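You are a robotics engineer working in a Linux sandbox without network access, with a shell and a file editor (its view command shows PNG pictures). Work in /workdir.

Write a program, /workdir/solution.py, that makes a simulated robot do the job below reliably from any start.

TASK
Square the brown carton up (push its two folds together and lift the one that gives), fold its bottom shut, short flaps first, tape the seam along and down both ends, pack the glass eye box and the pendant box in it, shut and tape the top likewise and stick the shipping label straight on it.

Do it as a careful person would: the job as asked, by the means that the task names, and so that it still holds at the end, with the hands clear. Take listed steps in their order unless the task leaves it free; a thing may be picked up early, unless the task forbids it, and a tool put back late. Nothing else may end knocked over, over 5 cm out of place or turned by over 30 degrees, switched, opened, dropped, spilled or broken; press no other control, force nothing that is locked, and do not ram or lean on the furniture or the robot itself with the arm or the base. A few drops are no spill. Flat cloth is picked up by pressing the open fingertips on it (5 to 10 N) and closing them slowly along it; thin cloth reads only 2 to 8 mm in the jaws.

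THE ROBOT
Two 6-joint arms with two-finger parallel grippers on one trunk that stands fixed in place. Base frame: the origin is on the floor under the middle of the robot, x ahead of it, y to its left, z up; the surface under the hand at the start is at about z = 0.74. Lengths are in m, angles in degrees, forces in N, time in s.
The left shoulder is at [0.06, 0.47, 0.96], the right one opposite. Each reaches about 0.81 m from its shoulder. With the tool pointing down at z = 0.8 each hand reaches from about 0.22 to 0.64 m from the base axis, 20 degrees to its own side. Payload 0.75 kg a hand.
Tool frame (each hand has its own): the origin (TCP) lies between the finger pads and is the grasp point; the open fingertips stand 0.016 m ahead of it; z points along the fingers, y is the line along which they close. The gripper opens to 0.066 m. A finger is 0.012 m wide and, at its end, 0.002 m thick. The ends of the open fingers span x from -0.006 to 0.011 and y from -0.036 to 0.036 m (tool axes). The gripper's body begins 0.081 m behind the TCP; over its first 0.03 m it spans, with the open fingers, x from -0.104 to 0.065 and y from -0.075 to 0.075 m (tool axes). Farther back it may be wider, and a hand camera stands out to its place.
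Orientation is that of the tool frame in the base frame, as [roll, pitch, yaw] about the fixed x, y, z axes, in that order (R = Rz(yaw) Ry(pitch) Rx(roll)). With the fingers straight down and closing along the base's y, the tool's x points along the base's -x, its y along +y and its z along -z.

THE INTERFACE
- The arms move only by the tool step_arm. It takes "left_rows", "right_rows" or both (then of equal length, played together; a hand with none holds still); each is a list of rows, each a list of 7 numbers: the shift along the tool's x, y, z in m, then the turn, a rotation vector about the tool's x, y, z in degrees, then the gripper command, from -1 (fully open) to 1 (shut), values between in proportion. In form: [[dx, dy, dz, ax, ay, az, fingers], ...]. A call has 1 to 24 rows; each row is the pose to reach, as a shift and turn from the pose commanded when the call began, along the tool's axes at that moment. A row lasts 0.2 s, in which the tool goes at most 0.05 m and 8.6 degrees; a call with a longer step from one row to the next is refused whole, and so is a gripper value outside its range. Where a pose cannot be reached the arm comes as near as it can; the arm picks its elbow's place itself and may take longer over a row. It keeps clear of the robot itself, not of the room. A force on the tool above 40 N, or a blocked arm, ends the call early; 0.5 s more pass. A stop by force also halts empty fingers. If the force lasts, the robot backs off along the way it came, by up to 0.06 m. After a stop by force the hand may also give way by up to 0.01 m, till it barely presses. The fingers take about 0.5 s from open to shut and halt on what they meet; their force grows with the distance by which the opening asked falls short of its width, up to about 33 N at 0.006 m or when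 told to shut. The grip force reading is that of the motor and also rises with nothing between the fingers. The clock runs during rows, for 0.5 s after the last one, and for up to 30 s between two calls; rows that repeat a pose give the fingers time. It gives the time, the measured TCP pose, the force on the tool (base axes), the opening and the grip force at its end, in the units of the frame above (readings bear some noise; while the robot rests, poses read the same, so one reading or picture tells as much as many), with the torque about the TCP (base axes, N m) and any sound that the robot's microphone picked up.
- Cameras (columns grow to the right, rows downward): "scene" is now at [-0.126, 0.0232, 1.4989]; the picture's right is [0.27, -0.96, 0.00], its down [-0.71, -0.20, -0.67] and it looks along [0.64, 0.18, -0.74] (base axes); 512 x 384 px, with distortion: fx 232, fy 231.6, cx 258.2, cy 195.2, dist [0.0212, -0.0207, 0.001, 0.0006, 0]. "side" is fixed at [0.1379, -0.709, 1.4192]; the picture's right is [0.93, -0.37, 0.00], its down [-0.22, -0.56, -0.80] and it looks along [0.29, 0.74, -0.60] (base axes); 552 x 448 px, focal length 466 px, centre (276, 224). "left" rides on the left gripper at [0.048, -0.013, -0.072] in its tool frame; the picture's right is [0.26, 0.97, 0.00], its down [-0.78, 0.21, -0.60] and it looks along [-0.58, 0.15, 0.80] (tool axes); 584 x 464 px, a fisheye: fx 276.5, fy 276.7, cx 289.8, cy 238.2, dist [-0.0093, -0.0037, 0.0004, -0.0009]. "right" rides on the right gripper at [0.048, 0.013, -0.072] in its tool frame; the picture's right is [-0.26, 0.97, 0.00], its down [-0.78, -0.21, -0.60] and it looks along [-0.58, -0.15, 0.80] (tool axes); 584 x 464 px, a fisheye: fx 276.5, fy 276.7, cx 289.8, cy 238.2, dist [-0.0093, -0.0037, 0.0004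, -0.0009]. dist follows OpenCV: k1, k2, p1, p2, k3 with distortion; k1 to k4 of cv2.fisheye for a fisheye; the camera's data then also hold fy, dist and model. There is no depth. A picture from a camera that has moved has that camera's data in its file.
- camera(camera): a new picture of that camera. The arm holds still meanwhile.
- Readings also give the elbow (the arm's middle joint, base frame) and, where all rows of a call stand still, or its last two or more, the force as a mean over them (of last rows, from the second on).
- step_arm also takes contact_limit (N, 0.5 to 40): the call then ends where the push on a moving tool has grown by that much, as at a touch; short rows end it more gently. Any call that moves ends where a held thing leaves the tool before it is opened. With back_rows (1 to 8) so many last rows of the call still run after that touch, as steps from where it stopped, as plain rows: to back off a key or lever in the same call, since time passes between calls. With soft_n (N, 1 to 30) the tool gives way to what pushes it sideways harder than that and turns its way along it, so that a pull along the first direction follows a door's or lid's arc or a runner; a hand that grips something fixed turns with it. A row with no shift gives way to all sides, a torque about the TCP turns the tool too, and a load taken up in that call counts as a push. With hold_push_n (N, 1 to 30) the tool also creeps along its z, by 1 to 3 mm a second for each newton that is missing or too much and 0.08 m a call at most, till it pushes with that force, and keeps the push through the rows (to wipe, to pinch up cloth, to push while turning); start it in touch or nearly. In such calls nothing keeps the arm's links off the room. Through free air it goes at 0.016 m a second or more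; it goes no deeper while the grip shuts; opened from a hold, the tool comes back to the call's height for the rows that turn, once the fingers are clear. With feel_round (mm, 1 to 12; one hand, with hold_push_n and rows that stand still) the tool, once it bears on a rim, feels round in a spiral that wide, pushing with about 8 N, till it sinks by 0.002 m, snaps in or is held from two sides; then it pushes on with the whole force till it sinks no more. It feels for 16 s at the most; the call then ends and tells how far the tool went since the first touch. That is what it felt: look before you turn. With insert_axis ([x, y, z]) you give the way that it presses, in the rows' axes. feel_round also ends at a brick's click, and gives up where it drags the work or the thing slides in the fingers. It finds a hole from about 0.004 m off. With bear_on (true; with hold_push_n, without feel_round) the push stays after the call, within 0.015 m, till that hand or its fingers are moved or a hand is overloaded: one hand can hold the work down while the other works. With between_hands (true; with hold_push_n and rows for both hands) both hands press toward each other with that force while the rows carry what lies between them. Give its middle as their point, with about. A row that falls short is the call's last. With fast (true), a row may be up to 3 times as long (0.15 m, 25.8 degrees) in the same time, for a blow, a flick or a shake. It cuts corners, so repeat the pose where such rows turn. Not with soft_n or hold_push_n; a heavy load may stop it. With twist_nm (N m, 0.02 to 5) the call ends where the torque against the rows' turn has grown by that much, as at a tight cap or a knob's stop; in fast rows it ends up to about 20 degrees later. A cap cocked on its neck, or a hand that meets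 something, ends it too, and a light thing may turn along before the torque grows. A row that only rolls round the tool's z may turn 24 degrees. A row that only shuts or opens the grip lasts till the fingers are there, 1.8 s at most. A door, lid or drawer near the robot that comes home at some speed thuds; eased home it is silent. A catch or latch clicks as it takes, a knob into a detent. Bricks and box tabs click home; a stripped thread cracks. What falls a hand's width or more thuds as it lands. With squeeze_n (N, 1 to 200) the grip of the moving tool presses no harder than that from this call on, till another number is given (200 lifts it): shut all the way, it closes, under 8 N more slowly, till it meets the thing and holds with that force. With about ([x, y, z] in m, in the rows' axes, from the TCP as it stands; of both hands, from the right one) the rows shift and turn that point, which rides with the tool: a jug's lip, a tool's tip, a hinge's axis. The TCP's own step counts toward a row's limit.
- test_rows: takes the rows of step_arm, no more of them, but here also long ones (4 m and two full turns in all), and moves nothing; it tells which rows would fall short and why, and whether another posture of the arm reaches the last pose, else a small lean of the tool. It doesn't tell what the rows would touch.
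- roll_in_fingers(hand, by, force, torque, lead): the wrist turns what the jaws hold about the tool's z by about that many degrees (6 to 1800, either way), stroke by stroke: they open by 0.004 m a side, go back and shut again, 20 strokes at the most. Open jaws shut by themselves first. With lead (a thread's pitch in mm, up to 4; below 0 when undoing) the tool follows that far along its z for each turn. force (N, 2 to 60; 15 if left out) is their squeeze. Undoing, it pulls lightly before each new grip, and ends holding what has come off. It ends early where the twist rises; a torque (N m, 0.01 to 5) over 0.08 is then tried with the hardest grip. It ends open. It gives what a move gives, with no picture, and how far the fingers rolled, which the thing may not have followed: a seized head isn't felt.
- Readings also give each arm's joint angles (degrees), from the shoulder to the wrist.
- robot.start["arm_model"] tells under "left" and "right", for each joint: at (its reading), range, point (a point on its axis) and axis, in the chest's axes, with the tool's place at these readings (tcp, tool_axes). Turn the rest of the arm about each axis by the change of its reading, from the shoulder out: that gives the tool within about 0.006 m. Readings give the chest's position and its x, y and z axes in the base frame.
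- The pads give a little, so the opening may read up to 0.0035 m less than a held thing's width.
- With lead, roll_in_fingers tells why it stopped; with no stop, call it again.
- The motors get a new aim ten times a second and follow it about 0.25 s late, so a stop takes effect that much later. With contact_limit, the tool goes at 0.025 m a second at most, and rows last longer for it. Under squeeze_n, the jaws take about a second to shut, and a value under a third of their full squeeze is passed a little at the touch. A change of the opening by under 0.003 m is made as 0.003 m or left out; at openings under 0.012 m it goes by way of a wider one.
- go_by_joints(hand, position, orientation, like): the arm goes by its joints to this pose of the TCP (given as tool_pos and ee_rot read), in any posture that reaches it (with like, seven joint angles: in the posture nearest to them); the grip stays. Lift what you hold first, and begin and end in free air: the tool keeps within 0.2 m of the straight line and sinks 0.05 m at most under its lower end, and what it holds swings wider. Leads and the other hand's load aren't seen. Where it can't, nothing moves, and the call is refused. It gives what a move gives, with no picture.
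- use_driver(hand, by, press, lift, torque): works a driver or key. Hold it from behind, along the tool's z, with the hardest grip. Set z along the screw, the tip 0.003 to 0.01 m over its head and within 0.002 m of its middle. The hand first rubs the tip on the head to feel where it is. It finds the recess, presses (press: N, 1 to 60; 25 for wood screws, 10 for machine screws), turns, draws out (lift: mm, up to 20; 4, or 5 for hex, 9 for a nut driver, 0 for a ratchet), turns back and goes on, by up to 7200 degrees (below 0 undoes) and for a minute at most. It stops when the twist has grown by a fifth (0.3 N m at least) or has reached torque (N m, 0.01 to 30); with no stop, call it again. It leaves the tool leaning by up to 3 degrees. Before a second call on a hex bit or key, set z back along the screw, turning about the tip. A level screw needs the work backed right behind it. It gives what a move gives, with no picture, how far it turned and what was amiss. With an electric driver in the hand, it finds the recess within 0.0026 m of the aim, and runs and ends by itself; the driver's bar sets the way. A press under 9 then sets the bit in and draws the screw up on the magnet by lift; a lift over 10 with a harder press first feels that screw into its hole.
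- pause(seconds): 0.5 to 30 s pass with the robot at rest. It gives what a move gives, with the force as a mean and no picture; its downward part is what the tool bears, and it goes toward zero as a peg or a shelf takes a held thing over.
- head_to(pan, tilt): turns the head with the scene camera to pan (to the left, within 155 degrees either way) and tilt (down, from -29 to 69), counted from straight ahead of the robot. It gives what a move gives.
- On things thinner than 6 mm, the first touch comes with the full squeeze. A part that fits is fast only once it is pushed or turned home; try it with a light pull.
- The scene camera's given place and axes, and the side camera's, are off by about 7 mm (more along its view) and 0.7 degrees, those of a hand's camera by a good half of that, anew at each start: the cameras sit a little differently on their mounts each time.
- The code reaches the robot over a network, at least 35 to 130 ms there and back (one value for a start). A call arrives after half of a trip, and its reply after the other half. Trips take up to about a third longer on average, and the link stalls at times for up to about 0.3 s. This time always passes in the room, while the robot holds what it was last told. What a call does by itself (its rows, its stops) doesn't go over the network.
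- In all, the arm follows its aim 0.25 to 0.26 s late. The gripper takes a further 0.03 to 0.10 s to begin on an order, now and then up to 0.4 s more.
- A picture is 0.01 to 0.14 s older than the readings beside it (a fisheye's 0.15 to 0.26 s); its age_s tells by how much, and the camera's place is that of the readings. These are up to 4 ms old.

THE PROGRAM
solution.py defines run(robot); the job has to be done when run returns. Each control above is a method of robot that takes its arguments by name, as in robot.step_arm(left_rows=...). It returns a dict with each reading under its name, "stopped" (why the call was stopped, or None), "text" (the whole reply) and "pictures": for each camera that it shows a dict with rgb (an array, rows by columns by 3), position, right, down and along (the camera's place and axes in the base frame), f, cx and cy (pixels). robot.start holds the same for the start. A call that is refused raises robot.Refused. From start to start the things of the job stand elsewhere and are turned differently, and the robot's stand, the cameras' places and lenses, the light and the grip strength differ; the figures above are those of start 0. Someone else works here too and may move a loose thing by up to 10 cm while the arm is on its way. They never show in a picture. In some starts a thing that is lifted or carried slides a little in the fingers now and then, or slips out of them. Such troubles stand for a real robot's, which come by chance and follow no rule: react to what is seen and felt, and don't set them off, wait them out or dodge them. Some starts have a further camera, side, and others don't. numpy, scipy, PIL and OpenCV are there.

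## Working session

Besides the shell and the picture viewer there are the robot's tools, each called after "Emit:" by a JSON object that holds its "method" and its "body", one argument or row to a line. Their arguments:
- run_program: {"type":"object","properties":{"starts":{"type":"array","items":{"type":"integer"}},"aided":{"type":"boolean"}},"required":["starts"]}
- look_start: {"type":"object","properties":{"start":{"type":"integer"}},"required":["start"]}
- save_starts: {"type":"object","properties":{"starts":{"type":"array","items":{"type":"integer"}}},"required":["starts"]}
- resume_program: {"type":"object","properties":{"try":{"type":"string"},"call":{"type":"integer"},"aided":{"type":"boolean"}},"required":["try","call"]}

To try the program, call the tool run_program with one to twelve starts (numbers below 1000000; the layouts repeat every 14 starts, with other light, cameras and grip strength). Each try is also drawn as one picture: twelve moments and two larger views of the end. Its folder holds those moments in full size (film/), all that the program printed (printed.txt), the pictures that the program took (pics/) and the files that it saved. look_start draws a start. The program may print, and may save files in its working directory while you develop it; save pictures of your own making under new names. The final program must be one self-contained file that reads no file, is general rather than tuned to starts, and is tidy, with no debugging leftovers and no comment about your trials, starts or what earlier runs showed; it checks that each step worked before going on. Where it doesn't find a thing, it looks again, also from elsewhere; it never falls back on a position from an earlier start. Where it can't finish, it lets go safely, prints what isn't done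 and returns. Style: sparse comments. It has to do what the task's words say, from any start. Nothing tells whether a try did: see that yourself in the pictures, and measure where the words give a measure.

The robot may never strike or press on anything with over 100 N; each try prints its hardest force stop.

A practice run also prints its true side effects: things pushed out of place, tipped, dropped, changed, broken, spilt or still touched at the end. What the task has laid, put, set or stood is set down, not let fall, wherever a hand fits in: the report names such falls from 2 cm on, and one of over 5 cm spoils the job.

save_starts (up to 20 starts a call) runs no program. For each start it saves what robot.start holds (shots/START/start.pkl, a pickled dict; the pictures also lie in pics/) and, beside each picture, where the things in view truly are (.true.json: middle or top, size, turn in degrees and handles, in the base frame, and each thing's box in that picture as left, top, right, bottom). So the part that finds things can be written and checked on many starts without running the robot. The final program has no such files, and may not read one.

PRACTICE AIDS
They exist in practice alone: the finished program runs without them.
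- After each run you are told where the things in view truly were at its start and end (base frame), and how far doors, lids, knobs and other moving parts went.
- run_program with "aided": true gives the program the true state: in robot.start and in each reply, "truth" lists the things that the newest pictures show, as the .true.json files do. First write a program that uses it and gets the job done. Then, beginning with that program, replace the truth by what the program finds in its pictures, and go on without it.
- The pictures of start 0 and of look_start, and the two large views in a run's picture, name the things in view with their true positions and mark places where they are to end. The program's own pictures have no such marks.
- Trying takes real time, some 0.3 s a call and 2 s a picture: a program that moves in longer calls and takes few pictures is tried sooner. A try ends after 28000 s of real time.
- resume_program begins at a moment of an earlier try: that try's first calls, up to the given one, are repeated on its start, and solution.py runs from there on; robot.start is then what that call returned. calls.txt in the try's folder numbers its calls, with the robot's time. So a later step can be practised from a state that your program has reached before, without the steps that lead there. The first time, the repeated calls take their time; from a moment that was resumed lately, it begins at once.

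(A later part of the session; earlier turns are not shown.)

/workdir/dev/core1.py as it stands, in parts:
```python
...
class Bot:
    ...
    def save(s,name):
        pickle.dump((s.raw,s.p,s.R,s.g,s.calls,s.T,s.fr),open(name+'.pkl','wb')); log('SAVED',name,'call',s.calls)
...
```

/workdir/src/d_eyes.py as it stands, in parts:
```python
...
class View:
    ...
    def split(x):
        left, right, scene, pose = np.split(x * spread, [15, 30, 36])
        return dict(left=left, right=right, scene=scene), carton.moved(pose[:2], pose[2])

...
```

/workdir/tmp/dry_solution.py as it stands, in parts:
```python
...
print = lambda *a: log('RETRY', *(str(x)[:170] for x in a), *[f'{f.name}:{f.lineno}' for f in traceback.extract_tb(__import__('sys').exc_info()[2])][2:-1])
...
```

View /workdir/runs/128_start70/film.png

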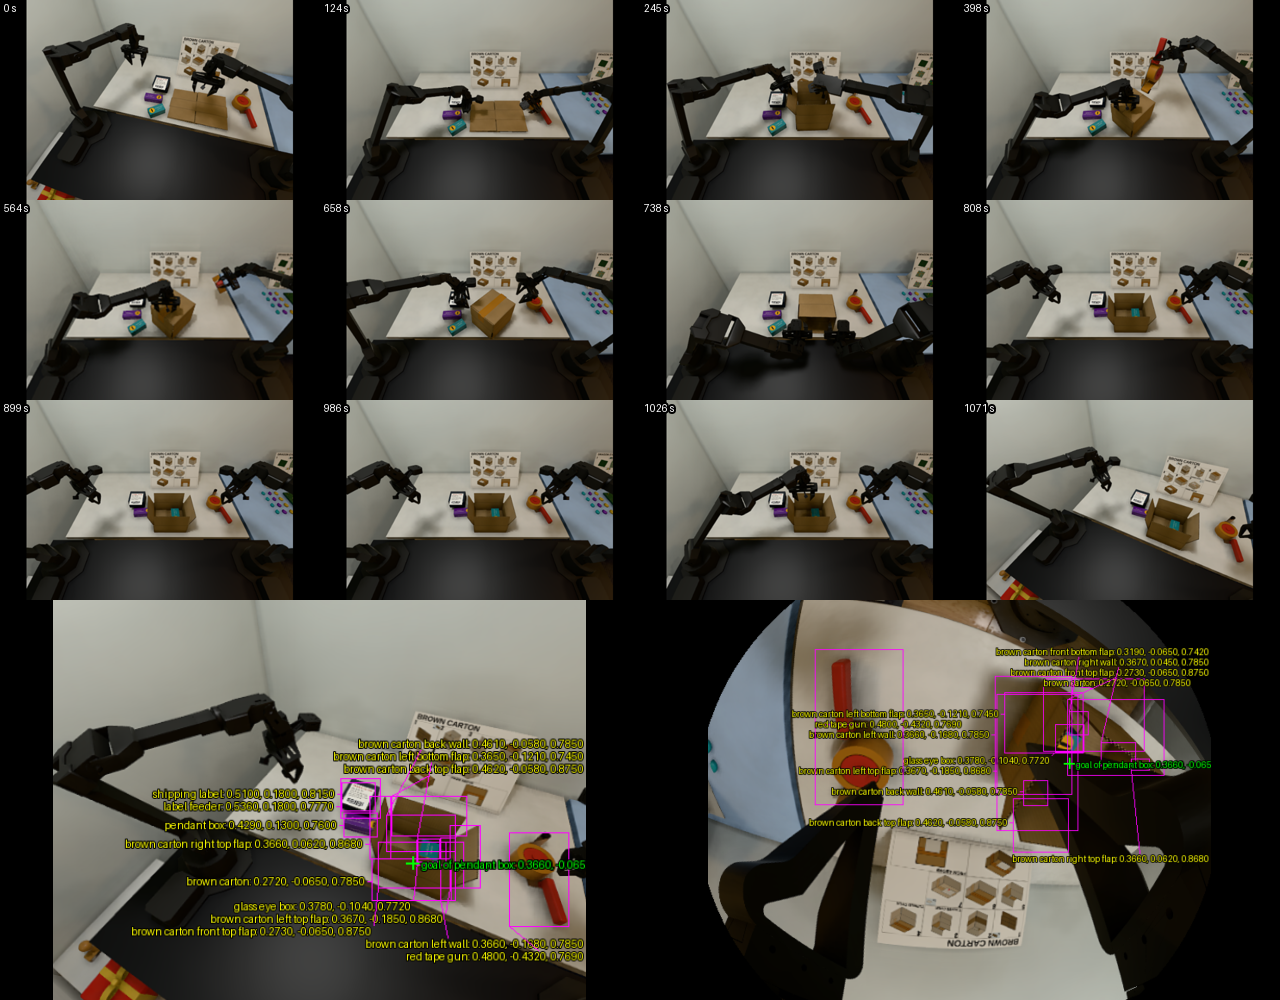

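```bash
cd /workdir; ls runs/128_start70/pics | grep png | awk -F_ '$1>420 && $1<535' | tr '\n' ' '; sed -n 425,530p runs/128_start70/calls.txt | awk '{printf "%s:%s:%s ", $1,$2,substr($4,1,4)}' | cut -c1-2000; python3 - <<'E'
from PIL import Image,ImageDraw
import glob
fs=sorted(glob.glob('/workdir/runs/128_start70/pics/*.png'),key=lambda f:int(f.split('/')[-1].split('_')[0]))
fs=[f for f in fs if 430<int(f.split('/')[-1].split('_')[0])<520 and 'left' in f]
W=Image.new('RGB',(4*350,280*((len(fs)+3)//4)))
for i,f in enumerate(fs):
    im=Image.open(f).convert('RGB').resize((350,278)); ImageDraw.Draw(im).text((3,3),f.split('/')[-1],fill=(255,0,0)); W.paste(im,(i%4*350,i//4*280))
W.save('/workdir/tmp/m.png'); print(W.size)
E
```

```text
428_scene.png 433_left.png 435_left.png 441_scene.png 444_scene.png 457_left.png 460_left.png 462_left.png 465_scene.png 467_scene.png 470_left.png 474_left.png 479_left.png 495_scene.png 497_left.png 499_scene.png 501_scene.png 504_left.png 509_left.png 514_left.png 528_scene.png 530_left.png 532_scene.png 534_scene.png 425:796.7:came 426:801.4:step 427:802.9:step 428:803.0:came 429:804.1:step 430:804.2:came 431:805.3:step 432:808.3:step 433:808.4:came 434:810.0:head 435:810.1:came 436:812.5:step 437:813.6:paus 438:813.7:came 439:816.0:step 440:819.3:step 441:820.9:step 442:821.0:came 443:822.1:step 444:823.1:step 445:824.2:step 446:825.2:step 447:825.3:came 448:826.4:step 449:827.4:step 450:828.4:step 451:829.4:step 452:830.7:step 453:831.7:step 454:833.0:step 455:835.1:paus 456:836.7:step 457:838.3:step 458:839.1:go_b 459:844.1:step 460:847.1:step 461:848.1:step 462:849.5:head 463:849.6:came 464:851.4:paus 465:851.5:came 466:854.6:step 467:854.7:came 468:856.2:head 469:856.3:came 470:858.7:step 471:859.8:paus 472:859.9:came 473:862.3:step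 474:865.6:step 475:866.6:step 476:868.2:step 477:868.3:came 478:869.4:step 479:870.4:step 480:871.5:step 481:872.4:step 482:872.5:came 483:873.7:step 484:874.7:step 485:875.7:step 486:876.7:step 487:877.8:step 488:879.9:paus 489:881.5:step 490:883.2:step 491:884.0:go_b 492:888.6:step 493:891.6:step 494:892.6:step 495:894.0:head 496:894.1:came 497:895.6:paus 498:895.7:came 499:898.8:step 500:898.9:came 501:900.4:head 502:900.5:came 503:903.0:step 504:904.1:paus 505:904.2:came 506:906.6:step 507:910.2:step 508:911.8:step 509:912.0:came 510:913.2:step 511:914.2:step 512:915.2:step 513:916.2:step 514:916.3:came 515:917.4:step 516:918.5:step 517:919.5:step 518:920.5:step 519:921.6:step 520:923.7:paus 521:925.3:step 522:926.9:step 523:927.8:go_b 524:932.2:step 525:935.5:step 526:936.5:step 527:937.9:head 528:938.0:came 529:939.9:paus 530:940.0:came 
(1400, 840)
```

View /workdir/tmp/m.png

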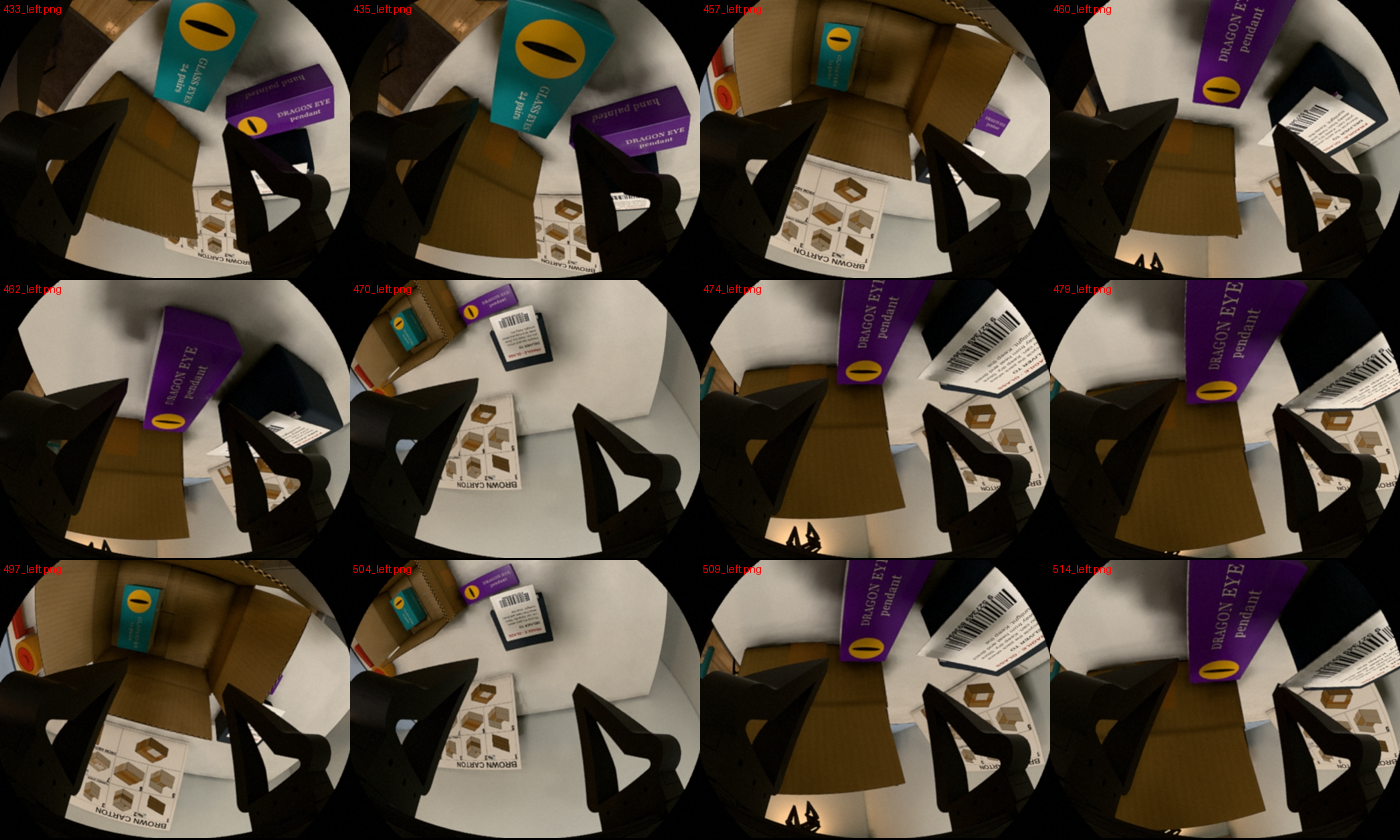

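```bash
cd /workdir; grep -h "NOTE (" runs/*/log.txt 2>/dev/null | awk '{print $NF}' | python3 -c "
import sys,numpy as np
v=[]
for l in sys.stdin:
    try: v.append(float(l))
    except: pass
v=np.sort(v); print(len(v), np.round(v[:40],4), np.round(np.percentile(v,[25,50,75]),4))"; grep -n "PLATFORM" src/*.py | head -3; grep -n "def hand_points" -A16 src/*.py; grep -n "def press" -A14 src/b_rig.py; grep -n "def settle" -A16 src/b_rig.py; sed -n 105,142p src/c_things.py; cat src/x3.py
```

```text
111 [-0.0283 -0.0277 -0.0215 -0.0198 -0.0122 -0.0118 -0.0108 -0.0082 -0.0052
 -0.0046 -0.0033 -0.003  -0.0025 -0.0021 -0.0002 -0.0002 -0.     -0.
 -0.     -0.     -0.     -0.     -0.     -0.     -0.     -0.     -0.
 -0.     -0.     -0.     -0.     -0.     -0.     -0.     -0.     -0.
 -0.     -0.     -0.     -0.    ] [-0.      0.0082  0.0119]
src/a_geo.py:150:PLATFORM = np.array([-0.11, 0, 0.733]), np.eye(3), (0.6, 1.4, 0.2)
src/e_job.py:158:        panels = [PLATFORM, *(panel for thing in (self.carton, *things) for panel in thing.panels())]
src/a_geo.py:154:def hand_points(p, R, grip):
src/a_geo.py-155-    fingers = [(x, side * (16.5 * (1 - grip) + y), 16 - 61 * t) for t in np.linspace(0, 1, 6) for side in (-1, 1)
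src/a_geo.py-156-               for x in np.linspace(-3.5 - 23.5 * t, 8.5 + 21.5 * t, 3) for y in (0, 2 + 25 * t)]
src/a_geo.py-157-    return p + np.vstack([HAND_BODY, np.array(fingers) / 1000]) @ R.T
src/a_geo.py-158-
203:    def press(self, hand, pose, depth=0.009):
204-        """Goes down onto a surface and sinks the aim this far below it, about a newton a millimetre."""
205-        arm = self.arms[hand]
206-        self.move(hand, pose, step=0.01)
207-        for _ in range(2):
208-            missing = depth - arm.rise()
209-            if abs(missing) > 0.0015:
210-                self.shift(hand, -missing * Z)
211-
212-    def joint_ways(self, pace=1.0, **targets):
213-        """The poses on the way to each hand's target, with the joints turning evenly."""
214-        ways, count = {}, 1
215-        for h, target in targets.items():
216-            arm = self.arms[h]
217-            p, R, grip = arm.complete(*target)
184:    def settle(self, hand, pose, within=0.002, **more):
185-        """Moves there and then takes up what error is left."""
186-        self.move(hand, pose, **more)
187-        for _ in range(3):
188-            error = pose[0] - self.arms[hand].true_pose()[0]
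189-            if np.linalg.norm(error) < within:
190-                break
191-            self.shift(hand, 0.8 * error)
192-
193-    def touch_down(self, hand, within=0.024):
194-        """Lowers the hand in small steps till it no longer follows; returns the tool's height."""
195-        arm = self.arms[hand]
196-        for _ in range(int(within / 0.003)):
197-            before = arm.tip()[2]
198-            self.shift(hand, -0.003 * Z)
199-            if before - arm.tip()[2] < 0.0012 and arm.rise() > 0.002:
200-                return arm.true_pose()[0][2]
class Block:
    """Something that stands on the table."""
    xy: np.ndarray
    yaw: float
    size: tuple
    colour: str = None
    floor: float = TABLE

    def moved(self, by, angle):
        return replace(self, xy=self.xy + by, yaw=self.yaw + angle)

    def tumbled(self):
        """The ways in which it may lie that can be told apart."""
        return [replace(self, floor=TABLE)]

    def parts(self):
        return {self.colour: self.panels()}

    def at(self, x, y, z):
        return np.array([*self.xy, self.floor]) + rot(Z, self.yaw) @ [x, y, z]

    def panels(self):
        return [(self.at(0, 0, self.size[2] / 2), rot(Z, self.yaw), self.size)]


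def disc(centre, axes, radius, height, count=6):
    """A cylinder made of boxes."""
    size = 2 * radius * cos(90 / count) * 1.008, 2 * radius * sin(90 / count), height
    return [(centre, axes @ rot(Z, 180 * i / count), size) for i in range(count)]


@dataclass
class Gun:
    """Own axes: x from the handle to the roller, z up as it lies on its side."""
    centre: np.ndarray
    R: np.ndarray
    plate_shows: bool = False


# fault injection: CFG faults="func:k:frac:hand,..." = in the k-th play under func (in order), after frac of the rows, let go (hand l/r/b) or just stop (n)
FAULTS=[f.split(":") for f in str(CFG.get("faults","")).split(',')]; COUNT=[0]
_p2=Rig.play
def faulty(s,paths,**kw):
    names=[f.name for f in traceback.extract_stack()]
    if FAULTS and FAULTS[0][0] in names and (FAULTS[0][3]=='n' or any(a.grip==SHUT and a.width>0.0008 for h,a in s.arms.items() if FAULTS[0][3] in (h[0],'b'))):
        COUNT[0]+=1
        if COUNT[0]==int(FAULTS[0][1]):
            fn,k,frac,who=FAULTS.pop(0); COUNT[0]=0
            _p2(s,{h:p[:max(1,int(len(p)*float(frac)))] for h,p in paths.items()},**kw)
            hands=[h for h in SIDE if who in (h[0],'b')]
            if hands:
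                s.grip(hold=3,**{h:(OPEN if s.arms[h].width>0.03 else jaws(s.arms[h].width+0.02)) for h in hands}); s.pause(1); s.grip(**dict.fromkeys(hands,SHUT))
            for a in s.arms.values(): a.aim_here()
            if not s.robot.dry:
                s.robot.job.eyes.view(); T=s.robot.T
                log('FAULT',s.robot.n,fn,k,*[f"{n[:9]}({I(1000*np.array(T[n]['centre']))})y{T[n]['yaw']:.0f}t{T[n]['tilt']}" for n in T if n in (*BOXES,'red tape gun','brown carton') and T[n]['n']==s.robot.n])
            raise Trouble('injected: the held thing left the tool')
    return _p2(s,paths,**kw)
Rig.play=faulty
if CFG.get('drops'):
  FAULTS.clear()
  def extra(job):
    if CFG.get('fallen'):
        job.rig.robot.n=CFG['fallen']; job.rig.right.aim_here(); job.rig.right.grip=OPEN; job.gun_home=job.things['tape gun']; job.gun_is_out=True; job.rig.resync('right')
        job.look_all_over('tape gun'); job.take_gun(); job.put_gun_back(); log('RECOVERED')
    for d in str(CFG['drops']).split(','):
        fn,k,frac=d.split(':')
        try:
            job.take_gun(); FAULTS.append([fn,k,frac,'r']); job.bring_gun(); job.lay_tape(0.003); job.put_gun_back()
        except Trouble as t: log('DROP',d,str(t)[:60])
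        FAULTS.clear(); COUNT[0]=0
        for i in range(5):
            try:
                job.disarm(); job.look(); job.take_gun(); job.put_gun_back(); log('RECOVERED',i,job.rig.robot.n,show(job.carton)); break
            except Trouble as t: print(t)
        else: log('LOST'); break
```

```bash
cd /workdir; cat src/z_dev.py; cat src/mk.py dr; sed -n 1125,1151p src/e_job.py; cat src/g_run.py
```

```text
# ================= dev harness
import pickle, traceback, os
np.set_printoptions(precision=3, suppress=True, linewidth=170)
LOG = open('log.txt', 'w')
def log(*a): __import__('builtins').print(*a, file=LOG, flush=True)
class Proxy:
    def __init__(s, robot, n=0, T=None):
        s.r = robot; s.n = n; s.T = dict(T or {}); s.start = s.o = robot.start; s.Refused = robot.Refused; s.upd(s.o); s.dry = type(robot).__name__ == 'Fake'
    def upd(s, o):
        s.o = o
        for t in o.get('truth', []) if o.get('pictures') else []: s.T[t['name']] = dict(t, n=s.n)
    def __getattr__(s, k):
        f = getattr(s.r, k)
        def g(**kw):
            s.n += 1; o = f(**kw); s.upd(o); return o
        return g
_play = Rig.play
def play(s, paths, **kw):
    try: return _play(s, paths, **kw)
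    finally:
      if s.robot.n>=CFG.get('quiet',0):
        line = f"{s.robot.n} {s.robot.o.get('clock',0):.0f}s"
        for h in paths:
            a = s.arms[h]; p, R = a.true_pose(); i = lambda v: ','.join(str(int(round(x))) for x in v)
            line += f" {h[0]}({i(a.p*1000)}) e{i((p-a.p)*1000)} r{np.linalg.norm(rotvec(R@a.R.T)):.0f} F{i(a.force)} w{a.width*1000:.1f}"
        why = s.robot.o.get('stopped')
        log(line, s.heard.replace('heard:', '#')[:60], why[:110] if why else '')
Rig.play = play
def true_carton(T, guess):
    g = lambda n: T.get('brown carton ' + n, {'now': np.nan})
    t = T['brown carton']; az = wrap(t['yaw'], 180, guess.az); swapped = abs(wrap(az - t['yaw'])) > 90
    walls = sorted((g(n + ' wall') for n in ('left', 'right', 'back')), key=lambda w: -w.get('n', -1))
    shear = walls[0]['now'] if 'back' not in walls[0].get('name', '') else 180 - walls[0]['now']
    options = [replace(guess, az=az, shear=sh, centre=np.array(t['centre']) + k * replace(guess, az=az).R @ (0.092 * np.array([cos(sh), sin(sh), 0]) + Y * CARD / 2))
               for k in (1, -1) for sh in [shear if guess.pitch or (k == 1) != swapped else 180 - shear]]
    c = min(options, key=lambda c: np.linalg.norm(c.centre - guess.centre))
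    end = 'top' if guess.far_end_shut else 'bottom'; front_near = c is options[0]
    names = dict(L='right' if swapped else 'left', R='left' if swapped else 'right', F='front' if front_near else 'back', K='back' if front_near else 'front')
    c.flaps = {k: f['now'] if f.get('n', 0) >= t.get('n', 0) else np.nan for k, v in names.items() for f in [g(f'{v} {end} flap')]}
    c.fresh = t.get('n', 0) >= max(x.get('n', 0) for x in T.values())
    return c
def true_block(T, n):
    if n == 'label feeder':
        t = T['shipping label']; return Feeder(np.array(t['centre'][:2]), t['yaw'] + 90, LABEL)
    if 'gun' in n: return Gun(np.array(T[n]['centre']), rot(Z, T[n]['yaw']))
    return Block(np.array(T[n]['centre'][:2]), T[n]['yaw'], *BOXES[n])
def show(c): return f"({c.centre[0]*1000:.0f},{c.centre[1]*1000:.0f},{c.centre[2]*1000:.0f}) az{c.az:.1f} sh{c.shear:.1f} " + ' '.join(f'{k}{v:.0f}' for k, v in c.flaps.items())
RealEyes = Eyes
TRUE_NAME = {'purple': 'pendant box', 'teal': 'glass eye box'}
def true_like(T, thing):
    if isinstance(thing, Carton): return true_carton(T, thing)
    n = 'red tape gun' if isinstance(thing, Gun) else 'label feeder' if isinstance(thing, Feeder) else TRUE_NAME[thing.colour]
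    b = true_block(T, n)
    if n in BOXES: b.yaw = wrap(b.yaw, 180, thing.yaw)
    return b
I = lambda v: ','.join(str(int(round(x))) for x in v)
class Eyes(RealEyes):
    def view(s, camera='scene'):
        r = s.rig.robot
        if r.dry: r.camera(camera=camera); return None
        v = RealEyes.view(s, camera)
        pickle.dump((r.o['pictures'][camera], dict(r.T), s.head, {h: (a.q, a.cal, a.reading, a.width) for h, a in s.rig.arms.items()}), open(f'see{r.n:03d}.pkl', 'wb'))
        return v
    def best_fit(s, guesses, camera='scene', **k):
        r = s.rig.robot; guess = guesses[0]
        if not r.dry:
            pickle.dump(([(type(g).__name__, vars(g)) for g in guesses], {a: b for a, b in k.items() if a != 'ignore'}), open(f'guess{r.n + 1:03d}.pkl', 'wb'))
            return RealEyes.best_fit(s, guesses, camera, **k)
        s.view(camera)
        if isinstance(guess, Carton) and guess.shear == FLAT: c = r.T['brown carton']; return Carton(np.array([*c['centre'][:2], TABLE + CARD / 2 + HALF_WIDE]), c['yaw'], 90, 90).with_shear(2), 1
        return guess if isinstance(guess, Carton) else true_like(r.T, guess), 1
    def held_gun(s, guess):
        if s.rig.robot.dry: s.view(); return guess
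        s.prior = guess; return RealEyes.held_gun(s, guess)
    def note(s, view, found, score, thing):
        r = s.rig.robot; T = r.T
        line = f"  SEE {r.n} {'' if found > 0.25 else 'REJECTED '}{view.name[0]} q{score:.2f}/{found:.2f} "
        if thing is None: return log(line)
        line += show(thing) if isinstance(thing, Carton) else f"{getattr(thing, 'colour', None) or type(thing).__name__}{' FLIPPED' if getattr(thing, 'flipped', 0) else ' EDGE' if getattr(thing, 'on_edge', 0) else ''} ({I(1000 * thing.at(0, 0, 0))}) y{thing.yaw:.0f}"
        try:
            t = true_like(T, thing)
            if isinstance(thing, Carton):
                line += f" |{' ' if t.fresh else ' STALE '}e{I(1000 * (thing.centre - t.centre))} a{thing.az - t.az:.1f} TRUE sh{t.shear:.0f} " + ' '.join(f'{k}{v:.0f}' for k, v in t.flaps.items()) + f" t{T['brown carton']['tilt']}"
            elif score == 1:
                c = true_carton(T, r.job.carton); true = true_roller(T, c)[0]; loc = lambda x: c.R.T @ (x - c.at(0, 0, 0)) * 1000; g = s.prior
                line += f" | true {I(true)} e{I(loc(thing.at(*GUN_ROLLER)) - true)} vs prior {I(1000 * g.R.T @ (thing.at(*GUN_ROLLER) - g.at(*GUN_ROLLER)))} rot {I(rotvec(g.R.T @ thing.R))}"
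            else: line += f" | e{I(1000 * (thing.at(0, 0, 0) - t.at(0, 0, 0))[:2])} a{thing.yaw - t.yaw:.1f}"
        except Exception: pass
        log(line)
_calibrate = calibrate
def calibrate(views, carton):
    if views[0] is None: return dict(left=np.zeros(15), right=np.zeros(15), scene=np.zeros(6)), carton
    cals, c = _calibrate(views, carton)
    for k, v in cals.items(): log('  CAL', k, np.round(v, 1))
    return cals, c
def _snap(job):
    r = job.rig.robot
    if not r.T or r.dry or not CFG.get('peek', 1): return
    job.eyes.view(); T = r.T; t = true_carton(T, job.carton)
    log('  PEEK', r.n, show(t), ''.join(f" {n[0]}({I(t.R.T @ (T[n]['centre'] - t.at(0, 0, -WALL)) * 1000)})y{wrap(T[n]['yaw'] - t.az, 180):.0f}t{T[n]['tilt']}" for n in (*BOXES, 'shipping label') if n in T))
Job.snap = _snap; Job.note = lambda job, *a: log('  NOTE', *a)
print = lambda *a: log('RETRY', *(str(x)[:170] for x in a), *[f'{f.name}:{f.lineno}' for f in traceback.extract_tb(__import__('sys').exc_info()[2])][2:-1])
_hold = Rig.check_hold
Rig.check_hold = lambda s, *a: None if s.robot.dry else _hold(s, *a)
_touch = Rig.touch_down
def touch(s, hand, **k):
    if not s.robot.dry: return _touch(s, hand, **k)
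    s.shift(hand, -0.008 * Z); return s.arms[hand].p[2]
Rig.touch_down = touch
def state(job):
    plain = lambda x: x and (type(x).__name__, vars(x))
    return dict(n=job.rig.robot.n, T=job.rig.robot.T, arms={h: vars(a) for h, a in job.rig.arms.items()}, carton=plain(job.carton), things={k: plain(v) for k, v in job.things.items()},
                more={k: v for k, v in vars(job).items() if k not in ('rig', 'eyes', 'carton', 'things', 'gun_home')}, eyes={k: v for k, v in vars(job.eyes).items() if k == 'head'})
def run(robot):
    st = pickle.load(open('/workdir/runs/' + CFG['state'], 'rb')) if CFG.get('state') else None
    r = Proxy(robot, *((st['n'], st['T']) if st else ())); job = Job(r); first = CFG.get('first', 0)
    if st:
        mk = lambda x: x and globals()[x[0]](**x[1])
        for h, a in job.rig.arms.items(): vars(a).update(st['arms'][h])
        job.carton = mk(st['carton']); job.things = {k: mk(v) for k, v in st['things'].items()}; vars(job).update(st['more']); job.load = None; vars(job.eyes).update(st['eyes']); first = CFG.get('first', st['step'])
    r.job = job
    if r.dry: robot.job = job
    try:
        steps = job.steps()
        for i in range(first, min(len(steps), CFG.get('last', 99) + 1)):
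            log('STEP', i, steps[i][1].__name__)
            r.step = steps[i][0]
            if r.dry: robot.step = f'{i}:{steps[i][1].__name__}'
            steps[i][1]()
            pickle.dump(dict(state(job), step=i + 1), open(f'after{i}.pkl', 'wb')); log('SAVED', f'after{i}', 'call', r.n)
        if 'extra' in globals(): extra(job)
    except Exception as e:
        where = [f'{f.name}:{f.lineno}' for f in traceback.extract_tb(e.__traceback__)][1:]
        log('ERROR', repr(e)[:200], *where)
        if r.dry: __import__('builtins').print('ERROR', robot.step, repr(e)[:200], *where)
def true_roller(T, c):
    g = T['red tape gun']; loc = lambda x: c.R.T @ (np.array(x) - c.at(0, 0, 0)) * 1000
    C, H = loc(g['centre']), loc(g['handles'][0]); d = H - C
    dip = np.degrees(np.arctan2(d[2], d[0])) - 10.3
    x, y = np.array([-cos(dip), 0, -sin(dip)]), np.array([sin(dip), 0, -cos(dip)])
    true = C + 142.5 * x - 51.5 * y; true[1] = C[1] - d[1] * 1.5
    return true, dip
def _peek(job, tag=''):
    h = job.rig.heard; gun_log(job, tag); job.rig.heard = h
Job.peek = _peek
def gun_log(job, tag='', cam='scene'):
    r = job.rig.robot
    if r.dry or not r.T or not CFG.get('peek', 1): return
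    job.eyes.view(cam)
    c = true_carton(r.T, job.carton); g = r.T['red tape gun']; a = job.rig.right; p, R = a.true_pose()
    loc = lambda x: c.R.T @ (np.array(x) - c.at(0, 0, 0)) * 1000
    true, dip = true_roller(r.T, c)
    G = c.R.T @ R @ GUN_IN_HAND; nose = getattr(job, 'nose', ROLLER_IN_HAND); model = loc(p + R @ nose); cmd = loc(a.p + a.R @ nose)
    i = lambda v: ','.join(str(int(round(t))) for t in v)
    log(f"  GUN {r.n} {tag} true {i(true)} dip{dip:.0f} | model {i(model)} | cmd {i(cmd)} | j1 {(a.q - a.joints(a.p, a.R))[0]:.1f} F{i(c.R.T@a.force)} w{a.width*1000:.1f} c{i(c.centre[:2]*1000)} az{c.az:.0f} F{c.flaps['F']:.0f} K{c.flaps['K']:.0f}", job.rig.heard[7:30])
    return true / 1000
#!/usr/bin/env python3
# mk.py key=value ... : dev build into solution.py (start=, state=run/afterN.pkl, first=, last=, extra=file, truth=0, dry=0,1,..)
import sys,os,glob
cfg={}
for a in sys.argv[1:]:
    k,v=a.split('='); cfg[k]=int(v) if v.lstrip('-').isdigit() else v
src=''.join(open(f).read() for f in sorted(glob.glob('/workdir/src/[a-g]_*.py')))
src+=f'\nCFG={cfg!r}\n'+open('/workdir/src/z_dev.py').read()
if 'extra' in cfg: src+=open('/workdir/src/xh.py').read()+open('/workdir/src/'+cfg['extra']).read()
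open(cfg.get('out','/workdir/solution.py'),'w').write(src)
if 'dry' in cfg:
    for s in (range(14) if cfg['dry']=='all' else str(cfg['dry']).split(',')): os.system(f"python3 /workdir/src/dry.py {s} {cfg.get('out','/workdir/solution.py')}")
#!/bin/bash
# dr regex args : dry run on all layouts, compact
re=$1; shift; cd /workdir/src; python3 mk.py out=/workdir/tmp/dry_solution.py "$@"
seq 0 13 | xargs -P2 -I{} sh -c 'python3 dry.py {} /workdir/tmp/dry_solution.py > /workdir/tmp/dry_{}.txt 2>&1'
for s in $(seq 0 13); do echo -n "[$s] "; grep -E "^ +($re):|ERROR|Error" /workdir/tmp/dry_$s.txt | sed -E 's/[LR] table=-?[0-9]+@[0-9]+,?//g' | grep '=\|ERR\|Err' | tr -d '\n' | tr -s ' ' | cut -c1-${W:-200}; echo; done | grep -v '^$'
            raise Trouble('the label lies askew')

    def let_go(self):
        """Sets down what the hands hold and takes them clear."""
        with suppress(Trouble):
            self.put_box_back()
        with suppress(Trouble):
            if self.armed:
                self.disarm()
        with suppress(Trouble):
            self.withdraw(*SIDE)

    def steps(self):
        def shut_and_tape(end):
            return [(f'folding the {end} shut', self.fold_short_flaps),
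                    (f'folding the {end} shut', self.fold_long_flaps),
                    *((f'taping the {end}', step) for step in (self.to_tape_spot, self.tape_half, self.half_turn, self.tape_half))]

        return [('squaring the carton up', lambda: self.persist(self.survey, lambda: None)),
                ('squaring the carton up', self.erect),
                *shut_and_tape('bottom'),
                ('packing the boxes', self.turn_over),
                ('packing the boxes', lambda: self.pack('glass eye box', 0.04, 16)),
                ('packing the boxes', lambda: self.pack('pendant box', -0.03, 0)),
                *shut_and_tape('top'),
                ('sticking the label on', self.take_label),
                ('sticking the label on', self.stick_label)]


def run(robot):
    job = Job(robot)
    steps = job.steps()
    for index, (_, step) in enumerate(steps):
        try:
            step()
        except Exception as trouble:
            job.let_go()
            print(f'Stopped: {trouble}. Not done:', ', '.join(dict.fromkeys(name for name, _ in steps[index:])))
            return
    print('The carton is packed, taped and labelled.')
```

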